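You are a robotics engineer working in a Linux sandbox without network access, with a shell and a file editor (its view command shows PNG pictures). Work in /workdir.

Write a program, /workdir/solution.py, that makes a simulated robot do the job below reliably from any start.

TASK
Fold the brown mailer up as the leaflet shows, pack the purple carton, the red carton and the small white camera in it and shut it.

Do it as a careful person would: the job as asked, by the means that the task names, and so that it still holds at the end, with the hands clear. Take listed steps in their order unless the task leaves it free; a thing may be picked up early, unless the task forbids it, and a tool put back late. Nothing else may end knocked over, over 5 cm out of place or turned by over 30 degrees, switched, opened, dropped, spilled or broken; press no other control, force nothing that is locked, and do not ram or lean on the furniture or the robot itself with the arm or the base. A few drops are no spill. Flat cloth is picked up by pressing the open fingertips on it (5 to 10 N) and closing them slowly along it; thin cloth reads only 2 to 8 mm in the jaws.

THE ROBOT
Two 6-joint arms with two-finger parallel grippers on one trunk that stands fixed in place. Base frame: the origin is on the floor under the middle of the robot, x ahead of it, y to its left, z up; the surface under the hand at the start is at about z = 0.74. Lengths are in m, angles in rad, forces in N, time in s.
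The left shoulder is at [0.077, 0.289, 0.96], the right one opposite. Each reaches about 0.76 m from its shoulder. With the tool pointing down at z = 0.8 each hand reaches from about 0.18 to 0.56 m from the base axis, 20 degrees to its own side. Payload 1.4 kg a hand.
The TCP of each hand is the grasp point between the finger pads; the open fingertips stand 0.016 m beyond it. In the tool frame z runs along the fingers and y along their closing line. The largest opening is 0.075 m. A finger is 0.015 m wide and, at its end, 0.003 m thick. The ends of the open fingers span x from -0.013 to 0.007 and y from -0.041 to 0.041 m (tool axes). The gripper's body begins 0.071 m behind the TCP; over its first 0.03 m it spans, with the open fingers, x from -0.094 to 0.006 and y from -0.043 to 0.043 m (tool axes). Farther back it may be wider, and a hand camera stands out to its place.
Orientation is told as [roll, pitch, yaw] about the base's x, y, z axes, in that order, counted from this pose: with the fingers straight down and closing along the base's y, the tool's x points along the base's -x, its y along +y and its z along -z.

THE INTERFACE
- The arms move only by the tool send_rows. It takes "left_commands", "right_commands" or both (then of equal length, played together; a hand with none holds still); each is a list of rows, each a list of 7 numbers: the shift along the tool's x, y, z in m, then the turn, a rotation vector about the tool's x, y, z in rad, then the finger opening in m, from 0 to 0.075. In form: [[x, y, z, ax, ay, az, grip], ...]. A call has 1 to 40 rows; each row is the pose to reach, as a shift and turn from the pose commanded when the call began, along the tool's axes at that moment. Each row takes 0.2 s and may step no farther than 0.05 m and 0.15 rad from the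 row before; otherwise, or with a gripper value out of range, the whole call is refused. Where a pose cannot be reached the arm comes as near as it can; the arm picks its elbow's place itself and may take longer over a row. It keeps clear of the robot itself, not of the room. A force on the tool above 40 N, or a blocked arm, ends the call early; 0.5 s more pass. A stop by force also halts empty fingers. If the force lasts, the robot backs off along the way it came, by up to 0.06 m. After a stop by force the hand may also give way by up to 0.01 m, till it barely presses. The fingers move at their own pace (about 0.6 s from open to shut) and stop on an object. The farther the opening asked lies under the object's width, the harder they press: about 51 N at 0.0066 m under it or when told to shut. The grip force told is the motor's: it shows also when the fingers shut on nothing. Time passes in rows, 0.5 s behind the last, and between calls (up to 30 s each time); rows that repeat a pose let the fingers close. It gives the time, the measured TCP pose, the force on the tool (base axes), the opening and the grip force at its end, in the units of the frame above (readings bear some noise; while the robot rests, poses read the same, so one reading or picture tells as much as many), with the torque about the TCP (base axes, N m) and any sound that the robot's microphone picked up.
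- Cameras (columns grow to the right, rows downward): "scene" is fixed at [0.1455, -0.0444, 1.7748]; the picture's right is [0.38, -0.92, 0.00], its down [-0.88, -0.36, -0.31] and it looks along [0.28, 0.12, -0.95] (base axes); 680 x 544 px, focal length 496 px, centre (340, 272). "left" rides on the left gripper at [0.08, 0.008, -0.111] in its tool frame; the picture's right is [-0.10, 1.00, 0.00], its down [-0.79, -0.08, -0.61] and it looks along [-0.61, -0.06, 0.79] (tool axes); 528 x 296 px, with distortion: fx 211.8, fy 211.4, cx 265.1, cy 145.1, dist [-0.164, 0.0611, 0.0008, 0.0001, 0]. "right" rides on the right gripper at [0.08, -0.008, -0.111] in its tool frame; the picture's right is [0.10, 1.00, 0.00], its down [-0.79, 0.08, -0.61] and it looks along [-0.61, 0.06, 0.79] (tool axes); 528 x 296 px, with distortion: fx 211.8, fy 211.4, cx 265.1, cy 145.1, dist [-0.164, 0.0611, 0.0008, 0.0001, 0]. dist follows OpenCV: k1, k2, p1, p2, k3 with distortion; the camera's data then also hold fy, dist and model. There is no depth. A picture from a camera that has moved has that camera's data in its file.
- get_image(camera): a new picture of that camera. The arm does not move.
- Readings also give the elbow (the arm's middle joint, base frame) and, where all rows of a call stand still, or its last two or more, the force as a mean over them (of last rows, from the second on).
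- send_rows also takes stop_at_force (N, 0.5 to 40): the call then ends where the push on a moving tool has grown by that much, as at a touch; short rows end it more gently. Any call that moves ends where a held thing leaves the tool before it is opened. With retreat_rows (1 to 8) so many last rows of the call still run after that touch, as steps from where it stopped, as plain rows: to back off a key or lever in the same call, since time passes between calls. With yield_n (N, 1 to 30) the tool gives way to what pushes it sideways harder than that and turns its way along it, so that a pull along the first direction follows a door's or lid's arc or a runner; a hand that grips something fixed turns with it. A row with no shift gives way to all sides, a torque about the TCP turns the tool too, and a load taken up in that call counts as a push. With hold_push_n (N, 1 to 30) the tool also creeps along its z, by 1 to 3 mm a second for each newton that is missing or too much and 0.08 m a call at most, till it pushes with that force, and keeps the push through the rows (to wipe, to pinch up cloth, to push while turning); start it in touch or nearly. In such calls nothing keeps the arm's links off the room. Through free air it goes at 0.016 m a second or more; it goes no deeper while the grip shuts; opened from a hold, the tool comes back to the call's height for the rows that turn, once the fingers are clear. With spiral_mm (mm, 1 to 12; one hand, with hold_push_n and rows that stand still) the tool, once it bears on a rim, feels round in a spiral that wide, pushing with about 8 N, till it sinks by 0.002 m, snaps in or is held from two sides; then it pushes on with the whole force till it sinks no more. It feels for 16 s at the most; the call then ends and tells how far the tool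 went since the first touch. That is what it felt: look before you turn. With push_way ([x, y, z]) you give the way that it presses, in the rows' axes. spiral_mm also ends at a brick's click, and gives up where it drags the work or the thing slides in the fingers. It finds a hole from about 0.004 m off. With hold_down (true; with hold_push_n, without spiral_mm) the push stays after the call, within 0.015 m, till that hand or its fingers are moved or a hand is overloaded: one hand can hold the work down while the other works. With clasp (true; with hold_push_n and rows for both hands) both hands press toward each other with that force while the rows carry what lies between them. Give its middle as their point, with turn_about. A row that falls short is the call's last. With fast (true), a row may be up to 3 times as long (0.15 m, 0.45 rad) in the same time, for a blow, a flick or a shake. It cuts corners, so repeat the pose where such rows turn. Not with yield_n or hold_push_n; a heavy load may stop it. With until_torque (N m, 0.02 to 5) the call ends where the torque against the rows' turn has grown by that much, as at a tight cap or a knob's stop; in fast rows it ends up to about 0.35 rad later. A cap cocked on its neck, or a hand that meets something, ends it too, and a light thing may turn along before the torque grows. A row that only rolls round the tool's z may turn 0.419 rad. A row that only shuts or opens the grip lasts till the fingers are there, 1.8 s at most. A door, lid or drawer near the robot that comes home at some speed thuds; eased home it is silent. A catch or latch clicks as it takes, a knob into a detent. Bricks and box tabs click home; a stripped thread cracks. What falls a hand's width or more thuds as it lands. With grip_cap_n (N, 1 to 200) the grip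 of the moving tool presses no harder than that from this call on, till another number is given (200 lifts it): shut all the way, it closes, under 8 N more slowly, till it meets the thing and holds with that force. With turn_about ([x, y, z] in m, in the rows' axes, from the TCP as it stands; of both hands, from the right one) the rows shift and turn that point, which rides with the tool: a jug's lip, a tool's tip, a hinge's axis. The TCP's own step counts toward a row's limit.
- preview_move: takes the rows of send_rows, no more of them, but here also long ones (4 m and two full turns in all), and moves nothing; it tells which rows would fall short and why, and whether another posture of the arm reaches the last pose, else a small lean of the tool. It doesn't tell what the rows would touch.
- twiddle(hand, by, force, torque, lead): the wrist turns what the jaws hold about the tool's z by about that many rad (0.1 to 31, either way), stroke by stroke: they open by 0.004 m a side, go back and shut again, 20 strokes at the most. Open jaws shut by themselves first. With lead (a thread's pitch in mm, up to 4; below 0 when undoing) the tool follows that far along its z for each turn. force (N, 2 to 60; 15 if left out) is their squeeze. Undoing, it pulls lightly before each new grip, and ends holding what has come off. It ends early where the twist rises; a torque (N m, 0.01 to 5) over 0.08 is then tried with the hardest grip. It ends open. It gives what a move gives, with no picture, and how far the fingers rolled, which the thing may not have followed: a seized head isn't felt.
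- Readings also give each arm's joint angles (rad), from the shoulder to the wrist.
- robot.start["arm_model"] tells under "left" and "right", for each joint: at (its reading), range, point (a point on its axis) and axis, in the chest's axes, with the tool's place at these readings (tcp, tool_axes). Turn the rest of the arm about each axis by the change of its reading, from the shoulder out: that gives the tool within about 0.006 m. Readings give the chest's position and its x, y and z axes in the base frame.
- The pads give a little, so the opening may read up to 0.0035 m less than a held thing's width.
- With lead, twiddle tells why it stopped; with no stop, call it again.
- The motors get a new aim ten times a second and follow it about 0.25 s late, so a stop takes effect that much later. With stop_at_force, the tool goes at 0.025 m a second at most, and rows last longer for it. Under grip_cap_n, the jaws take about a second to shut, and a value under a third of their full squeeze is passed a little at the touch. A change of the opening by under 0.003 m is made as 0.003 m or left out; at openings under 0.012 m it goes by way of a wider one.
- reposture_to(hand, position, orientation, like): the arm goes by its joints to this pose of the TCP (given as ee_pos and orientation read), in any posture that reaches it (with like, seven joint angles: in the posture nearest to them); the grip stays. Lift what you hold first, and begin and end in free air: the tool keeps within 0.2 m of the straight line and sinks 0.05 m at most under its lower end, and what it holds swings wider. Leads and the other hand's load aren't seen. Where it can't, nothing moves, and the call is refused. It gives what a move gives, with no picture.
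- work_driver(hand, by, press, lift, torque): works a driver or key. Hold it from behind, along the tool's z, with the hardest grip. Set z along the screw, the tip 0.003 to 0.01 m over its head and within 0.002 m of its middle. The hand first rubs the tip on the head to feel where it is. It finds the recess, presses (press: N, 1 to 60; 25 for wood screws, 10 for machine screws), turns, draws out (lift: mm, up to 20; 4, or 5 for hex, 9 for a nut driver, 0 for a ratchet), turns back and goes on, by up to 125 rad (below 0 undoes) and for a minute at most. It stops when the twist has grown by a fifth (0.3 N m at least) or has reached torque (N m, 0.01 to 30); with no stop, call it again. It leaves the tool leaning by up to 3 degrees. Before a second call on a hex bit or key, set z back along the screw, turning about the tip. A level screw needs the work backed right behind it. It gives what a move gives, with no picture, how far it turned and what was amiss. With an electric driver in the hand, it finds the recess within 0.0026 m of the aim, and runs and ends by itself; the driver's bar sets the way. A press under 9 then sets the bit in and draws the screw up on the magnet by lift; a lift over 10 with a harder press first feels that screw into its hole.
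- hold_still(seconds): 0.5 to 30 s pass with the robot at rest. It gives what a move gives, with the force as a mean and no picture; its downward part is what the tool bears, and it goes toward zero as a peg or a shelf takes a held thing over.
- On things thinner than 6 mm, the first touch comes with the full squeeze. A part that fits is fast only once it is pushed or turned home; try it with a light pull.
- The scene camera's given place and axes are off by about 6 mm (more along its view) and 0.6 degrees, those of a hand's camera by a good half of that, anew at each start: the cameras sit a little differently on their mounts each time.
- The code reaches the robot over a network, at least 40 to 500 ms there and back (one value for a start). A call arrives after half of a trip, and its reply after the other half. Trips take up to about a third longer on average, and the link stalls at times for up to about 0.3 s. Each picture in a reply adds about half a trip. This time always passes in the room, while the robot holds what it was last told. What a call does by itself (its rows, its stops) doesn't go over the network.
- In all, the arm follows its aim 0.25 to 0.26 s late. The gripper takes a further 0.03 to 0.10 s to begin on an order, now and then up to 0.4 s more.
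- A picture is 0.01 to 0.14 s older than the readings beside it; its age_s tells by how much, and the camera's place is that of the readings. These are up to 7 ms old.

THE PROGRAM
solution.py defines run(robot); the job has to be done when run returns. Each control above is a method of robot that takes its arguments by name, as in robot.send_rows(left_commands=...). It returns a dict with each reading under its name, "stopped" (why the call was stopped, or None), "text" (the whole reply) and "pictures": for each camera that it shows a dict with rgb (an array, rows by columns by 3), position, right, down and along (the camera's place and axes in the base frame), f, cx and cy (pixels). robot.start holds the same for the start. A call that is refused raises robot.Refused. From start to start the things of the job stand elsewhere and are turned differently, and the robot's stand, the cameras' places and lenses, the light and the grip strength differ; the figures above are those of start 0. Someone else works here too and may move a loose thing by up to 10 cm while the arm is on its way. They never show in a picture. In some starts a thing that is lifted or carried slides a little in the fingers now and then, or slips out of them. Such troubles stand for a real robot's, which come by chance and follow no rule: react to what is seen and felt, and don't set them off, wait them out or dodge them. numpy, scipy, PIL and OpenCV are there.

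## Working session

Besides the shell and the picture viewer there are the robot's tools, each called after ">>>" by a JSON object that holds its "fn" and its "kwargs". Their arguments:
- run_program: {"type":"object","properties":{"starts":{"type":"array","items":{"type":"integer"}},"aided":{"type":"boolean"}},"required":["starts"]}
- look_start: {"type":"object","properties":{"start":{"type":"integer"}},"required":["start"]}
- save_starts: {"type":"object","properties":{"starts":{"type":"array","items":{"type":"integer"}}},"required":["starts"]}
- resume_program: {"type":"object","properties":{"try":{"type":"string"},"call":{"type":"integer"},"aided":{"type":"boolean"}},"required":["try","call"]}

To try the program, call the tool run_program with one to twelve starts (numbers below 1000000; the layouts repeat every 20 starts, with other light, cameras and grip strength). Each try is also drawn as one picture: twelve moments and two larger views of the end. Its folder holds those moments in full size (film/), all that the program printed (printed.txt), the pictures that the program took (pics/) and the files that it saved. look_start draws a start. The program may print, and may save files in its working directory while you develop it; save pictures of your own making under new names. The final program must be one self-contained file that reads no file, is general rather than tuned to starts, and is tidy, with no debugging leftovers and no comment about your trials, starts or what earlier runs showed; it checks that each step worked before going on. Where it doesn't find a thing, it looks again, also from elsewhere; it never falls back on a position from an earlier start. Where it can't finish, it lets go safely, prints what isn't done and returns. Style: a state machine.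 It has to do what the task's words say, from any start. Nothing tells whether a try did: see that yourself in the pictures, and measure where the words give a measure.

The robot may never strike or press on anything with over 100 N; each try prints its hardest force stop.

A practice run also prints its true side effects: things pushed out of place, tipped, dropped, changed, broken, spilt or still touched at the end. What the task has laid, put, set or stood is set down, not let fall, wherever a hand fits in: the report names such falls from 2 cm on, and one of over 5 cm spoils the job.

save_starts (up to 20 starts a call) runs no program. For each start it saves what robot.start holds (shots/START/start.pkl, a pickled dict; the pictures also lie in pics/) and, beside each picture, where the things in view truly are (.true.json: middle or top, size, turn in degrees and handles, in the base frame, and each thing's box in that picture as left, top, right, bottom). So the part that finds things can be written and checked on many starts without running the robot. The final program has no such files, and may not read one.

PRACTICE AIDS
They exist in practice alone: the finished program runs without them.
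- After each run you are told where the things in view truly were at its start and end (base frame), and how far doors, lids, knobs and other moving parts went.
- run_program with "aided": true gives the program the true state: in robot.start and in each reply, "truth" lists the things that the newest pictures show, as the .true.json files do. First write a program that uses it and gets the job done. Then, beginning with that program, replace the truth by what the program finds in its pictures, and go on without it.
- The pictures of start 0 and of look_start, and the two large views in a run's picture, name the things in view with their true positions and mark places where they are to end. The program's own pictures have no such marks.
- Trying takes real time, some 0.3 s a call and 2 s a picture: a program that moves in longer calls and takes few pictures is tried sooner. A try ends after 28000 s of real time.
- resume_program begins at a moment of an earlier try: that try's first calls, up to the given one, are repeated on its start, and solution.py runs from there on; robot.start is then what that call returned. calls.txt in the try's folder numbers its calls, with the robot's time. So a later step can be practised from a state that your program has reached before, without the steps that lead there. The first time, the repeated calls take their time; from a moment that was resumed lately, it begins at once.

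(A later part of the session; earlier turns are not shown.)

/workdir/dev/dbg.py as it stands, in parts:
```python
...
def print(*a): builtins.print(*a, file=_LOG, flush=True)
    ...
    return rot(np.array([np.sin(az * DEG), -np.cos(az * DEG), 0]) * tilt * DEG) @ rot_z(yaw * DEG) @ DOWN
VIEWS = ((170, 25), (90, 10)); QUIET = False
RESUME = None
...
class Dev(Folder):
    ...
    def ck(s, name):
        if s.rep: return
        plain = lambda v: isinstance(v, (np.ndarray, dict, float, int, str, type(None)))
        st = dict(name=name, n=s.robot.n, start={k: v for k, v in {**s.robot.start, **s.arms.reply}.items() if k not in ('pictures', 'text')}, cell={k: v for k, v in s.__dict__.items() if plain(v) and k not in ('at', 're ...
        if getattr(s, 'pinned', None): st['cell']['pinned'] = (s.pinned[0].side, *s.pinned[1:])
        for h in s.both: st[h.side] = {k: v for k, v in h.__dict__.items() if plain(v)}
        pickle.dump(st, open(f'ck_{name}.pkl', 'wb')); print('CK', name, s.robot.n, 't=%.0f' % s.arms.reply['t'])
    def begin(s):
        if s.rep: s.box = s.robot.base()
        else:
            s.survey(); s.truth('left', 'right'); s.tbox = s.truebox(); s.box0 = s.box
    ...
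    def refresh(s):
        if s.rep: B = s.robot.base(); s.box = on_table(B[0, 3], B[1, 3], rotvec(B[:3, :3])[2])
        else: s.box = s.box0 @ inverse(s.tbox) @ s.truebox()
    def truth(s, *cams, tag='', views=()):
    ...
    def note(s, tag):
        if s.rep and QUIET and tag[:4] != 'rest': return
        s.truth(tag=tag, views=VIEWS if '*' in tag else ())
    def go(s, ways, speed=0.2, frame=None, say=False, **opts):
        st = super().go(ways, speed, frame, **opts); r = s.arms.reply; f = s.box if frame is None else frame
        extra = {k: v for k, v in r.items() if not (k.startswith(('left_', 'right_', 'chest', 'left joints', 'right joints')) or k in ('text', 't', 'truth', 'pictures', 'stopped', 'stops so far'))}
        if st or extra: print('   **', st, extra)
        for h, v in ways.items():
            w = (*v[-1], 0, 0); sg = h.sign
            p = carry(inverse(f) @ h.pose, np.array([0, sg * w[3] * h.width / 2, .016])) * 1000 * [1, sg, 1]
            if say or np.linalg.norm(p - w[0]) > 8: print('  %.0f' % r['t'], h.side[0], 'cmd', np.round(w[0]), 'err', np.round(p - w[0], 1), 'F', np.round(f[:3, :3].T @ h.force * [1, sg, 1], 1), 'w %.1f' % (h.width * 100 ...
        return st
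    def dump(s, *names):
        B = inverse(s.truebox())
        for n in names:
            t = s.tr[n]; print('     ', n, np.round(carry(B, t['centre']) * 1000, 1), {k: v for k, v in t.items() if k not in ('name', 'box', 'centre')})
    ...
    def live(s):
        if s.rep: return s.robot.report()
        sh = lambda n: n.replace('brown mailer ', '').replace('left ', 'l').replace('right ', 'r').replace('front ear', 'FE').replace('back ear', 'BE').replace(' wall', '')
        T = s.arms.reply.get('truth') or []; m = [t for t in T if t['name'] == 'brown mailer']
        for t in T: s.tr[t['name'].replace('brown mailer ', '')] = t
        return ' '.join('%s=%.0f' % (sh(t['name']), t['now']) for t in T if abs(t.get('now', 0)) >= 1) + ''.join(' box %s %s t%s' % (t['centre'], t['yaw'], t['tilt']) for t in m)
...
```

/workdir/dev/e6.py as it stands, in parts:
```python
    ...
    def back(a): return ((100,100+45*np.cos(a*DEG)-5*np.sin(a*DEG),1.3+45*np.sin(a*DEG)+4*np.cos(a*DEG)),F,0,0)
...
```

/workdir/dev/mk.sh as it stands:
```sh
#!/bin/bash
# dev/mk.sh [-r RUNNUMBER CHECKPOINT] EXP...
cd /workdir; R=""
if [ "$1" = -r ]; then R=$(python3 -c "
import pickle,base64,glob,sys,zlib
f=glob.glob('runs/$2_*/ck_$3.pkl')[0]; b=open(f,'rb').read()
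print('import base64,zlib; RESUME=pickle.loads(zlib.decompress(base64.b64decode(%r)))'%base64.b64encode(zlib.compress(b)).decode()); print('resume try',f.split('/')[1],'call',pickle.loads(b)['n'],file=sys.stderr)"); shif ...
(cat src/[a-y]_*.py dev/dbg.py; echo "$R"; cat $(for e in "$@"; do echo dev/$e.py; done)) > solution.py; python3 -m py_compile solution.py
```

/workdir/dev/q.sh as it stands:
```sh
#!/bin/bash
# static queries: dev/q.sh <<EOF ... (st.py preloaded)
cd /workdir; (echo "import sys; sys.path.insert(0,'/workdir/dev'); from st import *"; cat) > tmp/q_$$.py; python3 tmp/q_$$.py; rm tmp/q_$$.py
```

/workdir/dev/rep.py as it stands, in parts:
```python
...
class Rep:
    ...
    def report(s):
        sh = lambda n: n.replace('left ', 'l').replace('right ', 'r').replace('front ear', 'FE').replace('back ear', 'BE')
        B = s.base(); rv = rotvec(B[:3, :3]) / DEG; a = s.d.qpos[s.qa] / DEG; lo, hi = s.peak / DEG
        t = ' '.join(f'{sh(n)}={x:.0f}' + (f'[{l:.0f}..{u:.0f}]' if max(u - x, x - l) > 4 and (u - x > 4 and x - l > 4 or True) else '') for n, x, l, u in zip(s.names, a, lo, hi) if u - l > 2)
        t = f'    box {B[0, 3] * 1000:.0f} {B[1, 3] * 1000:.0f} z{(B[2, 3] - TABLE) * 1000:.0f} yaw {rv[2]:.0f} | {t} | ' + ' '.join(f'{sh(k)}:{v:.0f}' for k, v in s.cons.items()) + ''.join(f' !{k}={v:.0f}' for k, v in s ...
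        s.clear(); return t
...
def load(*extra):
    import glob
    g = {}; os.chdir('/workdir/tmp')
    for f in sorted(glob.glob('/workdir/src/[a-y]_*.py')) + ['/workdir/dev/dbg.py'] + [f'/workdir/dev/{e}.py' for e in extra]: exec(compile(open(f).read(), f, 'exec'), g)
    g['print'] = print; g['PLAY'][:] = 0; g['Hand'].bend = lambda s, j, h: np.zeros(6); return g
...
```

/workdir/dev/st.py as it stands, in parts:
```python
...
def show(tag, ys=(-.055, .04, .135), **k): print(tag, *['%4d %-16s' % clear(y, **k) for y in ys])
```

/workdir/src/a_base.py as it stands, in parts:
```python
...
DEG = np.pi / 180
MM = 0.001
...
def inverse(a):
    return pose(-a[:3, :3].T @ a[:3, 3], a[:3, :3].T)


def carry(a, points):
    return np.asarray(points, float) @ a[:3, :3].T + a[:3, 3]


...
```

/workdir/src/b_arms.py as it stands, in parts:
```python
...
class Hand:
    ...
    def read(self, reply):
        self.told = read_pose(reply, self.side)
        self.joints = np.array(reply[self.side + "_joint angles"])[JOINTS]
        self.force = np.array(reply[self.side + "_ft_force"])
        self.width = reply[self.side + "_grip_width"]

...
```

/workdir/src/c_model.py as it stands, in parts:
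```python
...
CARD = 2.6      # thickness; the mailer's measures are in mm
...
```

>>> {"fn": "run_program", "kwargs": {"starts": [11], "aided": true}}

```text
start 11: the program ran to its end; ended at 49 s after 49 calls; force stops 0; side effects: none; picture: runs/020_start11/film.png
truly, at the start (base frame, m): brown mailer middle [0.369, 0.002, 0.741], turned -92.0 degrees; purple carton middle [0.495, -0.225, 0.748], turned -86.0 degrees; brown mailer inside top [0.373, 0.002, 0.743], turned -92.0 degrees; red carton middle [0.634, -0.232, 0.748], turned -119.0 degrees; small white camera middle [0.483, 0.225, 0.754], turned -85.0 degrees; brown mailer right wall top middle [0.363, -0.176, 0.741], turned to 0.0 degrees (shut 90.0, open 0.0); brown mailer right inner wall middle [0.362, -0.214, 0.741], turned to 0.0 degrees (shut 90.0, open 0.0); brown mailer left front ear middle [0.277, 0.133, 0.741], turned to -0.0 degrees (shut 90.0, open 0.0); brown mailer right outer wall middle [0.364, -0.137, 0.741], turned to 0.0 degrees (shut 90.0, open 0.0); brown mailer left outer wall middle [0.373, 0.141, 0.741], turned to 0.0 degrees (shut 90.0, open 0.0); brown mailer left wall top middle [0.375, 0.18, 0.741], turned to 0.0 degrees (shut 90.0, open 0.0); brown mailer left inner wall middle [0.376, 0.218, 0.741], turned to 0.0 degrees (shut 90.0, open 0.0); brown mailer right front ear middle [0.269, -0.122, 0.741], turned to -0.0 degrees (shut 90.0, open 0.0); brown mailer right back ear middle [0.46, -0.129, 0.741], turned to 0.0 degrees (shut 90.0, open 0.0); brown mailer front wall middle [0.272, 0.005, 0.741], turned to 0.0 degrees (shut 90.0, open 0.0); travel bottle middle [0.495, -0.32, 0.782], turned -115.0 degrees
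truly, at the end (base frame, m): brown mailer middle [0.374, 0.0, 0.742], turned -94.0 degrees; purple carton middle [0.495, -0.225, 0.748], turned -86.0 degrees; brown mailer inside top [0.378, 0.0, 0.743], turned -94.0 degrees; red carton middle [0.634, -0.232, 0.748], turned -119.0 degrees; small white camera middle [0.483, 0.225, 0.754], turned -85.0 degrees; brown mailer front wall middle [0.278, 0.007, 0.746], turned to 6.7 degrees (shut 90.0, open 0.0); brown mailer left front ear middle [0.288, 0.134, 0.745], turned to 0.0 degrees (shut 90.0, open 0.0); brown mailer back wall middle [0.471, -0.006, 0.742], turned to -0.0 degrees (shut 90.0, open 0.0); brown mailer right outer wall middle [0.364, -0.138, 0.742], turned to 0.0 degrees (shut 90.0, open 0.0); brown mailer right back ear middle [0.461, -0.134, 0.742], turned to 0.0 degrees (shut 90.0, open 0.0); brown mailer right front ear middle [0.27, -0.12, 0.745], turned to 0.0 degrees (shut 90.0, open 0.0); brown mailer right wall top middle [0.362, -0.177, 0.742], turned to 0.0 degrees (shut 90.0, open 0.0); brown mailer left outer wall middle [0.384, 0.139, 0.742], turned to 0.1 degrees (shut 90.0, open 0.0); brown mailer left back ear middle [0.478, 0.121, 0.742], turned to 0.1 degrees (shut 90.0, open 0.0); brown mailer left wall top middle [0.387, 0.178, 0.742], turned to -0.0 degrees (shut 90.0, open 0.0); brown mailer right inner wall middle [0.359, -0.215, 0.742], turned to 0.0 degrees (shut 90.0, open 0.0)
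truly, parts that move: brown mailer right wall top turns from 90 (shut) to 0 (open) degrees: 0 at the start, 0 to 0 on the way, 0 at the end; brown mailer right inner wall turns from 90 (shut) to 0 (open) degrees: 0 at the start, 0 to 0 on the way, 0 at the end; brown mailer left front ear turns from 90 (shut) to 0 (open) degrees: -0 at the start, -0 to -0 on the way, 0 at the end; brown mailer right outer wall turns from 90 (shut) to 0 (open) degrees: 0 at the start, 0 to 0.1 on the way, 0 at the end; brown mailer left outer wall turns from 90 (shut) to 0 (open) degrees: 0 at the start, 0 to 0.1 on the way, 0.1 at the end; brown mailer left wall top turns from 90 (shut) to 0 (open) degrees: 0 at the start, 0 to 0 on the way, -0 at the end; brown mailer left inner wall turns from 90 (shut) to 0 (open) degrees: 0 at the start, 0 to 0 on the way, -0 at the end; brown mailer right front ear turns from 90 (shut) to 0 (open) degrees: -0 at the start, -0 to -0 on the way, 0 at the end
```

```bash
cd /workdir; cut -c1-150 $(ls -d runs/* | tail -1)/out.txt; tail -n 30 $(ls -d runs/* | tail -1)/calls.txt | tr '\n' ';'
```

```text
CK flat 23 t=21
CK pinned 27 t=27
-- 9 8 8 0.12
[-141.3   47.7    3.7] [-131.    48.9    4.3] [-129.6   49.1    4.9] [-9.2  0.4  2.6] None
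 [-124   45   33] err [29.4 -4.5  6.1] F [ 0.7 -0.6 -0.9] w60  box [0.369, 0.002, 0.741] -92.0 t0 
 box [0.369, 0.002, 0.741] -92.0 t0
-- 9 8 11 0.12
[-139.9   49.2    3.9] [-130.1   50.4    4.1] [-128.2   51.2    5.3] [-12.7   3.4   1.3] None
 [-124   45   33] err [-0.5  5.9 -4.9] F [-11.    2.3  -2.4] w61 front=18 box [0.37, 0.002, 0.741] -92.0 t0 
front=2 box [0.37, 0.002, 0.741] -92.0 t0
-- 9 8 14 0.12
[-140.    48.4    3.8] [-130.1   49.2    4.5] [-123.2   52.7    5.4] [-13.    3.9   0.6] None
 [-124   45   33] err [ 7.7  6.5 -2.5] F [-12.3   3.8  -0.9] w61 front=24 box [0.374, 0.0, 0.741] -94.0 t0 
front=7 box [0.374, 0.0, 0.741] -94.0 t0
20 18.3 s get_image;21 19.2 s get_image;22 19.4 s get_image;23 21.2 s send_rows;24 23.2 s send_rows;25 25.1 s send_rows;26 27.3 s send_rows;27 27.4 s get_image;28 28.4 s send_rows;29 29.4 s send_rows;30 30.6 s send_rows;31 31.5 s send_rows;32 32.5 s send_rows;33 33.7 s send_rows;34 33.8 s get_image;35 34.9 s send_rows;36 35.9 s send_rows;37 37.1 s send_rows;38 37.9 s send_rows;39 38.9 s send_rows;40 40.3 s send_rows;41 40.4 s get_image;42 41.5 s send_rows;43 42.5 s send_rows;44 43.8 s send_rows;45 44.8 s send_rows;46 45.9 s send_rows;47 47.4 s send_rows;48 47.5 s get_image;49 49.3 s send_rows;
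```

```bash
cd /workdir
cat > src/f_steps.py <<'E'


# ---------------------------------------------------------------- folding

PRESS = 22      # N with which one hand holds the mailer down
AHEAD, OUT, UP = np.eye(3)


def resistance(angle, length):
    """Torque in N mm that folds a crease of this length, in mm, to an angle."""
    return 1.4 * length * min(angle + 10, 0.44 * angle + 24) * DEG


class Flap:
    """A flap that lies on the table, told for the left side; crease is the point of it next to the working finger."""

    def __init__(self, crease, outward, reach, length, squeeze, aside):
        self.crease, self.outward = np.array([*crease, 0.0]), outward
        self.reach, self.length, self.squeeze, self.aside = reach, length, squeeze, aside
        self.finger = 1 if outward[1] else -1

    def along(self, angle):
        return self.outward * np.cos(angle * DEG) + UP * np.sin(angle * DEG)

    def onward(self, angle):
        return self.along(angle + 90)

    def spot(self, angle, radius):
        """A point on the flap's outer face."""
        return self.crease + UP * CARD / 2 + self.along(angle) * radius - self.onward(angle) * CARD / 2

    def touch(self, tip, lead, opening, push=(0, 0, 0), share=0):
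        """Way point for the pad that faces the flap; lead tilts the fingertip towards the crease."""
        aside = np.interp(share, (0, 1), self.aside)
        return tip, (aside, lead, 0) if self.finger > 0 else (lead, aside, -90), opening, self.finger, push

    def contact(self, angle, radius, force):
        """Way point that bears on the flap: the pad under its edge at first, later the fingertip on its face."""
        share = min(1, angle / 100)
        lead = 10 + 18 * share
        under = self.spot(angle, self.reach) - UP * min(16, 0.013 * self.reach * angle)
        tip = under + np.clip((angle - 45) / 40, 0, 1) * (self.spot(angle, radius) - under)
        slope = min(90 - angle, lead + 22)
        push = self.along(180 - slope) * force / np.sin((slope + angle) * DEG)
        return self.touch(tip + 2 * UP, lead, 60 - 38 * share, push, min(1, 1.5 * share))


FRONT_WALL = Flap((-61.5, 45), -AHEAD, 70.5, 200, 12, (8, 30))
BACK_EAR = Flap((88, 99.7), OUT, 56.3, 66, 7, (12, 20))


class Folder(Cell):
    def pin(self, hand, u, v, angles):
        """Hold the mailer's bottom down with the closed fingers."""
        self.go({hand: [((u, v + 40, 120), angles), ((u, v, 60), angles), ((u, v, 14), angles)]})
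        self.pinned = (hand, (u, v, 4), angles, 0, 0, -PRESS * UP)
        self.go({hand: [self.pinned[1:3], self.pinned[1:]]}, 0.06)

    def unpin(self, *then):
        hand, tip, angles = self.pinned[:3]
        self.go({hand: [(tip, angles), (tip + 25 * UP, angles), *then]})

    def work(self, hand, points, speed, brace=0.55):
        """Move one hand while the other, which holds the mailer, pushes back."""
        holder, *hold, press = self.pinned
        counter = [(*hold, press + brace * np.array(point[4] if len(point) > 4 else (0, 0, 0)) * (-1, 1, 0)) for point in points]
        return self.go({hand: points, holder: counter}, speed)

    def where(self, hand, finger=0):
        """Where a fingertip is on the mailer, told for the left side in mm."""
        return carry(inverse(self.box) @ hand.pose, [0, hand.sign * finger * hand.width / 2, 0.016]) / MM * [1, hand.sign, 1]

    def prise(self, hand, flap, top=35):
        """Raise a flat flap by pressing a pad against its edge and lifting; the crease keeps some of the angle."""
        edge, inward = flap.spot(0, flap.reach), -flap.outward
        outside = edge + 8 * flap.outward
        self.go({hand: [flap.touch(outside + UP * z, 9, 60) for z in (40, 12)]})
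        self.go({hand: [flap.touch(outside - UP * 3, 9, 60)]}, 0.04)
        floor = UP * self.where(hand, flap.finger)[2]
        points = [flap.touch(edge + inward + floor, 9, 60, inward * push - 3 * UP) for push in (3, 6, flap.squeeze)]
        self.work(hand, points, 0.04)
        angles = np.array([0.3, 0.65, 1]) * np.degrees(np.arcsin(top / flap.reach))
        self.work(hand, [flap.touch(flap.spot(angle, flap.reach) + floor, 9, 60, flap.onward(angle) * (0.5 + resistance(angle, flap.length) / flap.reach)
                                    - flap.along(angle) * flap.squeeze) for angle in angles], 0.12)
        self.note("prised")
        self.work(hand, [flap.touch(flap.spot(angles[1], flap.reach) + floor, 9, 60, inward * 2),
                         flap.touch(outside + UP * 14, 9, 60), flap.touch(outside + UP * 3 + floor, 9, 60)], 0.1)

    def drive(self, hand, way, steps, speed=0.08):
        """Follow way(step, extra force), which gives a way point and its direction; the extra force makes up for lag."""
        extra = 0
        for first in range(0, len(steps), 2):
            points, directions = zip(*(way(step, extra) for step in steps[first:first + 2]))
            self.work(hand, points, speed)
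            lag = (points[-1][0] - self.where(hand, points[-1][3])) @ directions[-1]
            extra = np.clip(extra + 0.15 * np.clip(lag, -10, 15), -2, 5)
            self.trace(hand, steps[first:first + 2], points[-1], extra)
        return lag

    def turn_over(self, hand, flap):
        """Fold a raised flap right over, so that it springs back to about a right angle."""
        radius = flap.reach - 14

        def way(angle, extra):
            return flap.contact(angle, radius, resistance(angle, flap.length) / (radius + 4) + extra), flap.onward(angle)

        self.drive(hand, way, [*range(12, 170, 11), 174])
        self.note("over*")
        clear = flap.contact(80, radius, 0)
        self.work(hand, [flap.contact(angle, radius, 0) for angle in (150, 125, 100, 80)]
                  + [(clear[0] + 8 * flap.outward + 40 * UP, *clear[1:])], 0.14)

    def fold_front_ear(self, hand):
        """One finger backs the front wall while the other sweeps the ear round and closes on it."""
        angles = (0, 18, -90)

        def sweep(angle, push=0.0):
            c, s = np.cos(angle * DEG), np.sin(angle * DEG)
            return (-64, 99.7 + 36 * c, 42), angles, max(3 + 36 * s, 17 * (angle > 90)), -1, (push * max(c, 0), -push * s, 0)

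        self.go({hand: [((-84, 136, z), angles, 0, -1) for z in (100, 42)]})
        self.work(hand, [sweep(angle, 1 + angle / 60) for angle in range(0, 180, 20)] + [sweep(175)] * 3, 0.08)
        self.note("ear*")
        self.work(hand, [((-64, 64, 42), angles, 45, -1), ((-66, 95, 42), angles, 45, -1), ((-68, 112, 45), angles, 45, -1),
                         ((-68, 118, 100), angles, 45, -1)], 0.12)
E
python3 - <<'E'
s=open('/workdir/dev/dbg.py').read()
s=s.replace('''    def dump(s''','''    def trace(s, h, steps, w, extra):
        if TRACE: print('   ', steps[-1], 'err', np.round(s.where(h, w[3]) - w[0], 1), 'x%.1f' % extra, s.live())
    def dump(s''').replace("QUIET = False","QUIET = False; TRACE = False")
s=s.replace("if say or np.linalg.norm(p - w[0]) > 8:","if say or np.linalg.norm(p - w[0]) > 12:")
open('/workdir/dev/dbg.py','w').write(s)
s=open('/workdir/dev/rep.py').read()
s=s.replace("' '.join(f'{sh(k)}:{v:.0f}' for k, v in s.cons.items())","' '.join(f'{sh(k)}:{v:.0f}' for k, v in s.cons.items() if not (k[1:4] == 'tip' and k.endswith('/base') and v < 30))")
open('/workdir/dev/rep.py','w').write(s)
E
cat > dev/r3.py <<'E'
SETUP=dict(box=(.369,.04,0)); FIRST=0; VIEWS=((150,35),)
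def run(robot):
    c=Dev(robot); c.begin(); h,o=c.both[::-1] if FIRST else c.both
    c.go({h:[((0,170,150),(0,20,-60),60)],o:[((0,150,150),(0,20,0),0)]})
    c.pin(o,0,15,(0,35,0)); c.go({h:[((-110,105,90),(4,12,-90),60,-1)]})
    c.prise(h,FRONT_WALL); c.note('set'); c.turn_over(h,FRONT_WALL); c.note('rest'); c.refresh()
    c.fold_front_ear(h); c.note('rest*'); c.refresh()
    c.go({h:[((20,160,100),(8,15,-40),60,1)]})
    c.prise(h,BACK_EAR,28); c.note('set'); c.turn_over(h,BACK_EAR); c.note('rest*')
E
python3 dev/rep.py r3 0.04 | cut -c1-220
```

```text
== 0.04
prised     box 370 40 z-0 yaw -1 | front=29[-0..29] | Ltip-/table:11 Ltip-/front:12
set     box 370 40 z-0 yaw -1 | front=11[11..29] | Ltip-/front:12
  22 l cmd [-11.  45.  28.] err [-7.1 -6.6 13.4] F [-24.6  11.3  35.6] w 22.2
  23 l cmd [-5. 45. 10.] err [ -0.5 -11.7  28.9] F [-30.8  17.5  55.1] w 21.6
over*     box 378 35 z-0 yaw -5 | front=142[11..142] lFE=-7[-7..0] rFE=-7[-7..0] | Rtip+/base:53 Ltip-/front:58 lFE/louter:7 base/lFE:49 base/rFE:49 rFE/router:7 Rfin-/front:32 Rfin+/front:7
rest     box 378 35 z-0 yaw -5 | front=76[76..142] | base/lFE:52 base/rFE:52 Rtip+/base:42 Ltip-/front:55 Rfin-/front:32 lFE/louter:2 rFE/router:2
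  27 l cmd [-84 136  42] err [-28.1  -1.6   3.7] F [-4.2 -0.5 12.5] w 0.5
ear*     box 378 35 z-0 yaw -5 | front=57[40..76] lFE=-4 rFE=-3[-7..-3] | Ltip-/lFE:10 Ltip+/lFE:1
rest*     box 378 35 z-0 yaw -5 |  | 
prised     box 378 35 z-0 yaw -5 | lBE=30[0..30] | Ltip+/table:7 Ltip+/lBE:7
set     box 378 35 z-0 yaw -5 | lBE=10[10..30] | Ltip+/lBE:7
over*     box 378 35 z-0 yaw -5 | lBE=173[10..173] | Ltip+/table:4 Ltip+/lBE:4
rest*     box 378 35 z-0 yaw -5 | lBE=92[92..173] | Ltip+/lBE:4
```

```bash
cd /workdir; sed -i 's/c.pin(o,0,15/c.pin(o,20,15/' dev/r3.py; sed -i 's/((-84, 136, z), angles, 0, -1)/((-92, 136, z), angles, 0, -1)/' src/f_steps.py; python3 dev/rep.py r3 0.04 | cut -c1-220
```

```text
== 0.04
prised     box 371 41 z-0 yaw -1 | front=29[-0..29] | Ltip-/table:11 Ltip-/front:12
set     box 371 41 z-0 yaw -1 | front=11[11..29] | Ltip-/front:12
over*     box 371 41 z-0 yaw -1 | front=168[11..168] lFE=-82[-82..0] rFE=-82[-82..0] | Ltip-/front:18 lFE/louter:8 rFE/router:8 base/lFE:89 base/rFE:89
rest     box 371 41 z-0 yaw -1 | front=90[90..168] lFE=-49[-82..-49] rFE=-49[-82..-49] | base/lFE:63 base/rFE:63 Ltip-/front:15
ear*     box 371 41 z-0 yaw -1 | front=84[84..90] | Ltip-/lFE:1 Lfin-/lFE:1 Lfin-/front:2
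rest*     box 371 41 z-0 yaw -1 |  | Lfin-/front:6
prised     box 371 41 z-0 yaw -1 | lBE=30[0..30] | Ltip+/table:7 Ltip+/lBE:9
set     box 371 41 z-0 yaw -1 | lBE=10[10..30] | Ltip+/lBE:7
over*     box 371 41 z-0 yaw -1 | lBE=174[10..174] | Ltip+/lBE:4
rest*     box 371 41 z-0 yaw -1 | lBE=92[92..174] | Ltip+/lBE:4
```

View /workdir/tmp/a.png

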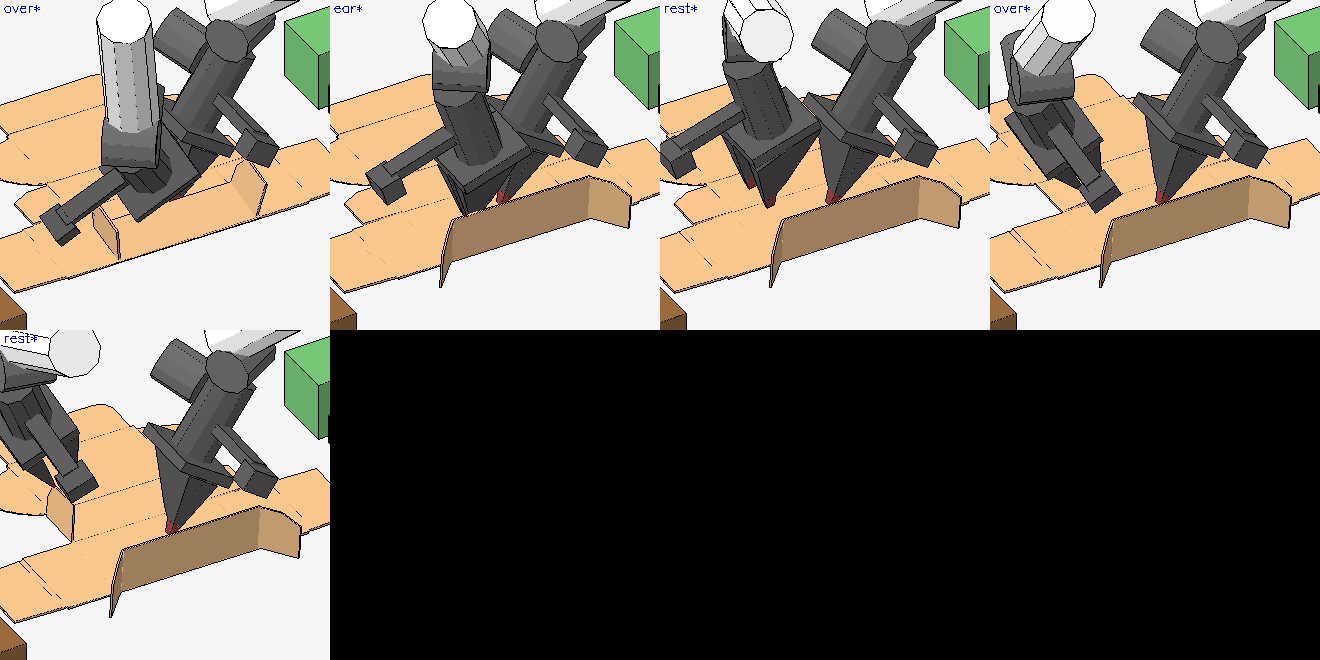

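```bash
cd /workdir; cat > dev/e13.py <<'E'
SETUP=dict(box=(.369,.002,0)); TRACE=True
def run(robot):
    c=Dev(robot); h,o=c.both
    if not c.at: c.begin(); c.go({c.left:[((0,170,150),(0,20,-60),60)],c.right:[((0,150,150),(0,20,0),60)]})
    c.pin(o,20,15,(0,35,0)); c.go({h:[((-110,105,90),(4,12,-90),60,-1)]}); c.truth('left','right')
    c.prise(h,FRONT_WALL); c.note('set'); c.ck('set'); c.turn_over(h,FRONT_WALL); c.note('rest'); c.refresh(); c.ck('front')
E
python3 dev/rep.py e13 0.002 | grep -o '![^ ]*'; dev/mk.sh -r 020 flat e13
```

```text
resume try 020_start11 call 23
```

>>> {"fn": "resume_program", "kwargs": {"try": "020_start11", "call": 23, "aided": true}}

```text
start 11: the program ran to its end; ended at 46 s after 31 calls; force stops 0; side effects: mailer is still touched; picture: runs/021_start11/film.png
truly, at the start (base frame, m): brown mailer middle [0.369, 0.002, 0.741], turned -92.0 degrees; purple carton middle [0.495, -0.225, 0.748], turned -86.0 degrees; brown mailer inside top [0.373, 0.002, 0.743], turned -92.0 degrees; red carton middle [0.634, -0.232, 0.748], turned -119.0 degrees; small white camera middle [0.483, 0.225, 0.754], turned -85.0 degrees; brown mailer right wall top middle [0.363, -0.176, 0.741], turned to 0.0 degrees (shut 90.0, open 0.0); brown mailer right inner wall middle [0.362, -0.214, 0.741], turned to 0.0 degrees (shut 90.0, open 0.0); brown mailer left front ear middle [0.277, 0.133, 0.741], turned to -0.0 degrees (shut 90.0, open 0.0); brown mailer right outer wall middle [0.364, -0.137, 0.741], turned to 0.0 degrees (shut 90.0, open 0.0); brown mailer left outer wall middle [0.373, 0.141, 0.741], turned to 0.0 degrees (shut 90.0, open 0.0); brown mailer left wall top middle [0.375, 0.18, 0.741], turned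 to 0.0 degrees (shut 90.0, open 0.0); brown mailer left inner wall middle [0.376, 0.218, 0.741], turned to 0.0 degrees (shut 90.0, open 0.0); brown mailer right front ear middle [0.269, -0.122, 0.741], turned to -0.0 degrees (shut 90.0, open 0.0); brown mailer right back ear middle [0.46, -0.129, 0.741], turned to 0.0 degrees (shut 90.0, open 0.0); brown mailer front wall middle [0.272, 0.005, 0.741], turned to 0.0 degrees (shut 90.0, open 0.0); travel bottle middle [0.495, -0.32, 0.782], turned -115.0 degrees
truly, at the end (base frame, m): brown mailer middle [0.369, 0.002, 0.741], turned -92.0 degrees; purple carton middle [0.495, -0.225, 0.748], turned -86.0 degrees; brown mailer inside top [0.373, 0.002, 0.743], turned -92.0 degrees; red carton middle [0.634, -0.232, 0.748], turned -119.0 degrees; small white camera middle [0.483, 0.225, 0.754], turned -85.0 degrees; brown mailer back wall middle [0.466, -0.002, 0.742], turned to 0.0 degrees (shut 90.0, open 0.0); brown mailer right outer wall middle [0.364, -0.137, 0.742], turned to 0.0 degrees (shut 90.0, open 0.0); brown mailer front wall middle [0.273, 0.005, 0.742], turned to 0.6 degrees (shut 90.0, open 0.0); brown mailer right back ear middle [0.46, -0.129, 0.742], turned to 0.0 degrees (shut 90.0, open 0.0); brown mailer left front ear middle [0.278, 0.133, 0.742], turned to 0.0 degrees (shut 90.0, open 0.0); brown mailer right wall top middle [0.363, -0.176, 0.742], turned to 0.0 degrees (shut 90.0, open 0.0); brown mailer right front ear middle [0.269, -0.122, 0.742], turned to 0.0 degrees (shut 90.0, open 0.0); brown mailer left outer wall middle [0.374, 0.141, 0.742], turned to 0.0 degrees (shut 90.0, open 0.0); brown mailer left back ear middle [0.469, 0.126, 0.742], turned to 0.0 degrees (shut 90.0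, open 0.0); brown mailer lid middle [0.562, -0.005, 0.742], turned to -0.0 degrees (shut 90.0, open 0.0); brown mailer left wall top middle [0.376, 0.18, 0.742], turned to -0.0 degrees (shut 90.0, open 0.0)
truly, parts that move: brown mailer right wall top turns from 90 (shut) to 0 (open) degrees: 0 at the start, 0 to 0 on the way, 0 at the end; brown mailer right inner wall turns from 90 (shut) to 0 (open) degrees: 0 at the start, 0 to 0 on the way, 0 at the end; brown mailer left front ear turns from 90 (shut) to 0 (open) degrees: -0 at the start, -0 to -0 on the way, 0 at the end; brown mailer right outer wall turns from 90 (shut) to 0 (open) degrees: 0 at the start, 0 to 0 on the way, 0 at the end; brown mailer left outer wall turns from 90 (shut) to 0 (open) degrees: 0 at the start, 0 to 0 on the way, 0 at the end; brown mailer left wall top turns from 90 (shut) to 0 (open) degrees: 0 at the start, 0 to 0 on the way, -0 at the end; brown mailer left inner wall turns from 90 (shut) to 0 (open) degrees: 0 at the start, 0 to 0 on the way, -0 at the end; brown mailer right front ear turns from 90 (shut) to 0 (open) degrees: -0 at the start, -0 to -0 on the way, 0 at the end
```

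```bash
cd /workdir; cut -c1-150 $(ls -d runs/* | tail -1)/out.txt; tail -n 3 $(ls -d runs/* | tail -1)/calls.txt | tr '\n' ';'
```

```text
  31 l cmd [-131.   45.    4.] err [ 70.9 -21.   22.4] F [-2.3  0.8  1. ] w 60.0
  31 r cmd [20 15  4] err [-10.6   3.9  -7.2] F [ 7.1  1.  24.3] w 0.0
  32 l cmd [-123.   45.   39.] err [ 72.  -18.2  17.3] F [-0.6  1.2 -0.3] w 60.0
  32 r cmd [20 15  4] err [-11.4   4.3  -8. ] F [ 5.9  0.4 24.5] w 0.0
prised    box [0.369, 0.002, 0.741] -92.0 0 
set    box [0.369, 0.002, 0.741] -92.0 0 
CK set 39 t=34
    23 err [-5.   4.9 -1.3] x0.5 front=5 box [0.369, 0.002, 0.741] -92.0 t0
  37 l cmd [-112.   45.   36.] err [ 25.7 -13.7  16.1] F [ 2.5 -2.6 -1.4] w 42.9
    45 err [ 25.7 -13.7  16.1] x-1.0  box [0.369, 0.002, 0.741] -92.0 t0
  38 l cmd [-87.  45.  53.] err [23.7 -9.1 17.4] F [ 1.4 -2.5 -1.3] w 34.8
    67 err [23.7 -9.1 17.4] x-2.0  box [0.369, 0.002, 0.741] -92.0 t0
  39 l cmd [-64.  45.  60.] err [18.2 -1.9  9.6] F [-0.9  1.7  0.7] w 26.1
    89 err [18.2 -1.9  9.6] x-2.0  box [0.369, 0.002, 0.741] -92.0 t0
  40 l cmd [-42.  45.  57.] err [16.4  1.1  7.4] F [-2.7  1.6  0.3] w 21.9
    111 err [16.4  1.1  7.4] x-2.0  box [0.369, 0.002, 0.741] -92.0 t0
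    133 err [ 8.3  7.5 -1.6] x-2.0  box [0.369, 0.002, 0.741] -92.0 t0
  42 l cmd [-11.  45.  28.] err [ -6.7  15.5 -13.9] F [-1.6  1.   1.6] w 21.9
    155 err [ -6.7  15.5 -13.9] x-2.0  box [0.369, 0.002, 0.741] -92.0 t0
  43 l cmd [-5. 45. 10.] err [-15.3  16.5  -4.7] F [-11.3   7.   24.7] w 21.9
    174 err [-15.3  16.5  -4.7] x-2.0  box [0.369, 0.002, 0.741] -92.0 t0
over*    box [0.369, 0.002, 0.741] -92.0 0 
rest    box [0.369, 0.002, 0.741] -92.0 0 
CK front 54 t=46
52 45.8 s get_image;53 46.0 s get_image;54 46.1 s get_image;
```

```bash
cd /workdir; python3 - <<'E'
s=open('src/f_steps.py').read()
a=s.index("        self.go({hand: [flap.touch(outside - UP * 3"); b=s.index("        self.note(\"prised\")")
s=s[:a]+'''        self.go({hand: [flap.touch(outside - UP * 3, 9, 60)]}, 0.04)
        floor = UP * self.where(hand, flap.finger)[2]
        against = edge + inward - UP * 3
        self.work(hand, [flap.touch(against, 9, 60, inward * push) for push in (3, 7)], 0.04)
        self.trace(hand, [floor[2]], flap.touch(edge, 9, 60), 0)
        angles = np.array([0.3, 0.65, 1]) * np.degrees(np.arcsin(top / flap.reach))
        self.work(hand, [flap.touch(against, 9, 60, inward * flap.squeeze)]
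                  + [flap.touch(flap.spot(angle, flap.reach) + floor, 9, 60, flap.onward(angle) * (0.5 + resistance(angle, flap.length) / flap.reach)
                                - flap.along(angle) * flap.squeeze) for angle in angles], 0.12)
'''+s[b:]
open('src/f_steps.py','w').write(s)
s=open('dev/dbg.py').read()
s=s.replace("if say or np.linalg.norm(p - w[0]) > 12:","if say or (np.linalg.norm(p - w[0]) > 12 and not (len(ways) > 1 and h is getattr(s, 'pinned', [0])[0]) and not TRACE):")
open('dev/dbg.py','w').write(s)
E
python3 dev/rep.py e13 0.002 | grep  -e '!' -e prised | cut -c1-200; dev/mk.sh -r 020 flat e13
```

```text
prised     box 371 3 z-0 yaw -1 | front=29[0..29] | Ltip-/table:4 Rtip+/base:34 Ltip-/front:14resume try 020_start11 call 23
```

>>> {"fn": "resume_program", "kwargs": {"try": "020_start11", "call": 23, "aided": true}}

```text
start 11: the program ran to its end; ended at 46 s after 31 calls; force stops 0; side effects: mailer is still touched; picture: runs/022_start11/film.png
truly, at the start (base frame, m): brown mailer middle [0.369, 0.002, 0.741], turned -92.0 degrees; purple carton middle [0.495, -0.225, 0.748], turned -86.0 degrees; brown mailer inside top [0.373, 0.002, 0.743], turned -92.0 degrees; red carton middle [0.634, -0.232, 0.748], turned -119.0 degrees; small white camera middle [0.483, 0.225, 0.754], turned -85.0 degrees; brown mailer right wall top middle [0.363, -0.176, 0.741], turned to 0.0 degrees (shut 90.0, open 0.0); brown mailer right inner wall middle [0.362, -0.214, 0.741], turned to 0.0 degrees (shut 90.0, open 0.0); brown mailer left front ear middle [0.277, 0.133, 0.741], turned to -0.0 degrees (shut 90.0, open 0.0); brown mailer right outer wall middle [0.364, -0.137, 0.741], turned to 0.0 degrees (shut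 90.0, open 0.0); brown mailer left outer wall middle [0.373, 0.141, 0.741], turned to 0.0 degrees (shut 90.0, open 0.0); brown mailer left wall top middle [0.375, 0.18, 0.741], turned to 0.0 degrees (shut 90.0, open 0.0); brown mailer left inner wall middle [0.376, 0.218, 0.741], turned to 0.0 degrees (shut 90.0, open 0.0); brown mailer right front ear middle [0.269, -0.122, 0.741], turned to -0.0 degrees (shut 90.0, open 0.0); brown mailer right back ear middle [0.46, -0.129, 0.741], turned to 0.0 degrees (shut 90.0, open 0.0); brown mailer front wall middle [0.272, 0.005, 0.741], turned to 0.0 degrees (shut 90.0, open 0.0); travel bottle middle [0.495, -0.32, 0.782], turned -115.0 degrees
truly, at the end (base frame, m): brown mailer middle [0.371, 0.002, 0.741], turned -93.0 degrees; purple carton middle [0.495, -0.225, 0.748], turned -86.0 degrees; brown mailer inside top [0.375, 0.001, 0.743], turned -93.0 degrees; red carton middle [0.634, -0.232, 0.748], turned -119.0 degrees; small white camera middle [0.483, 0.225, 0.754], turned -85.0 degrees; brown mailer back wall middle [0.468, -0.004, 0.742], turned to 0.0 degrees (shut 90.0, open 0.0); brown mailer right outer wall middle [0.364, -0.137, 0.742], turned to 0.1 degrees (shut 90.0, open 0.0); brown mailer front wall middle [0.275, 0.007, 0.742], turned to 0.7 degrees (shut 90.0, open 0.0); brown mailer right back ear middle [0.46, -0.131, 0.742], turned to 0.0 degrees (shut 90.0, open 0.0); brown mailer left front ear middle [0.283, 0.134, 0.742], turned to 0.0 degrees (shut 90.0, open 0.0); brown mailer right wall top middle [0.362, -0.176, 0.742], turned to 0.0 degrees (shut 90.0, open 0.0); brown mailer right front ear middle [0.269, -0.121, 0.742], turned to 0.0 degrees (shut 90.0, open 0.0); brown mailer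 left outer wall middle [0.379, 0.14, 0.742], turned to 0.1 degrees (shut 90.0, open 0.0); brown mailer left back ear middle [0.474, 0.124, 0.742], turned to 0.0 degrees (shut 90.0, open 0.0); brown mailer lid middle [0.563, -0.009, 0.742], turned to -0.0 degrees (shut 90.0, open 0.0); brown mailer left wall top middle [0.381, 0.179, 0.742], turned to -0.0 degrees (shut 90.0, open 0.0)
truly, parts that move: brown mailer right wall top turns from 90 (shut) to 0 (open) degrees: 0 at the start, 0 to 0 on the way, 0 at the end; brown mailer right inner wall turns from 90 (shut) to 0 (open) degrees: 0 at the start, 0 to 0 on the way, 0 at the end; brown mailer left front ear turns from 90 (shut) to 0 (open) degrees: -0 at the start, -0 to -0 on the way, 0 at the end; brown mailer right outer wall turns from 90 (shut) to 0 (open) degrees: 0 at the start, 0 to 0.1 on the way, 0.1 at the end; brown mailer left outer wall turns from 90 (shut) to 0 (open) degrees: 0 at the start, 0 to 0.1 on the way, 0.1 at the end; brown mailer left wall top turns from 90 (shut) to 0 (open) degrees: 0 at the start, 0 to 0 on the way, -0 at the end; brown mailer left inner wall turns from 90 (shut) to 0 (open) degrees: 0 at the start, 0 to 0 on the way, 0 at the end; brown mailer right front ear turns from 90 (shut) to 0 (open) degrees: -0 at the start, -0 to -0 on the way, 0 at the end
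```

```bash
cd /workdir; cut -c1-150 $(ls -d runs/* | tail -1)/out.txt
```

```text
    4.033445322975875 err [0.8 3.3 4.3] x0.0  box [0.369, 0.002, 0.741] -92.0 t0
prised    box [0.371, 0.002, 0.741] -93.0 0 
set    box [0.371, 0.002, 0.741] -93.0 0 
CK set 39 t=34
    23 err [ 8.  -2.7  2.4] x-0.8  box [0.371, 0.002, 0.741] -93.0 t0
    45 err [18.4 -9.1 10.6] x-2.0  box [0.371, 0.002, 0.741] -93.0 t0
    67 err [16.  -5.7 11.2] x-2.0  box [0.371, 0.002, 0.741] -93.0 t0
    89 err [18.4 -1.5 10. ] x-2.0  box [0.371, 0.002, 0.741] -93.0 t0
    111 err [15.5  1.6  6.6] x-2.0  box [0.371, 0.002, 0.741] -93.0 t0
    133 err [ 7.3  9.4 -2.9] x-2.0  box [0.371, 0.002, 0.741] -93.0 t0
    155 err [ -8.7  17.3 -15. ] x-2.0  box [0.371, 0.002, 0.741] -93.0 t0
    174 err [-15.4  17.3  -5. ] x-2.0  box [0.371, 0.002, 0.741] -93.0 t0
over*    box [0.371, 0.002, 0.741] -93.0 0 
rest    box [0.371, 0.002, 0.741] -93.0 0 
CK front 54 t=46
```

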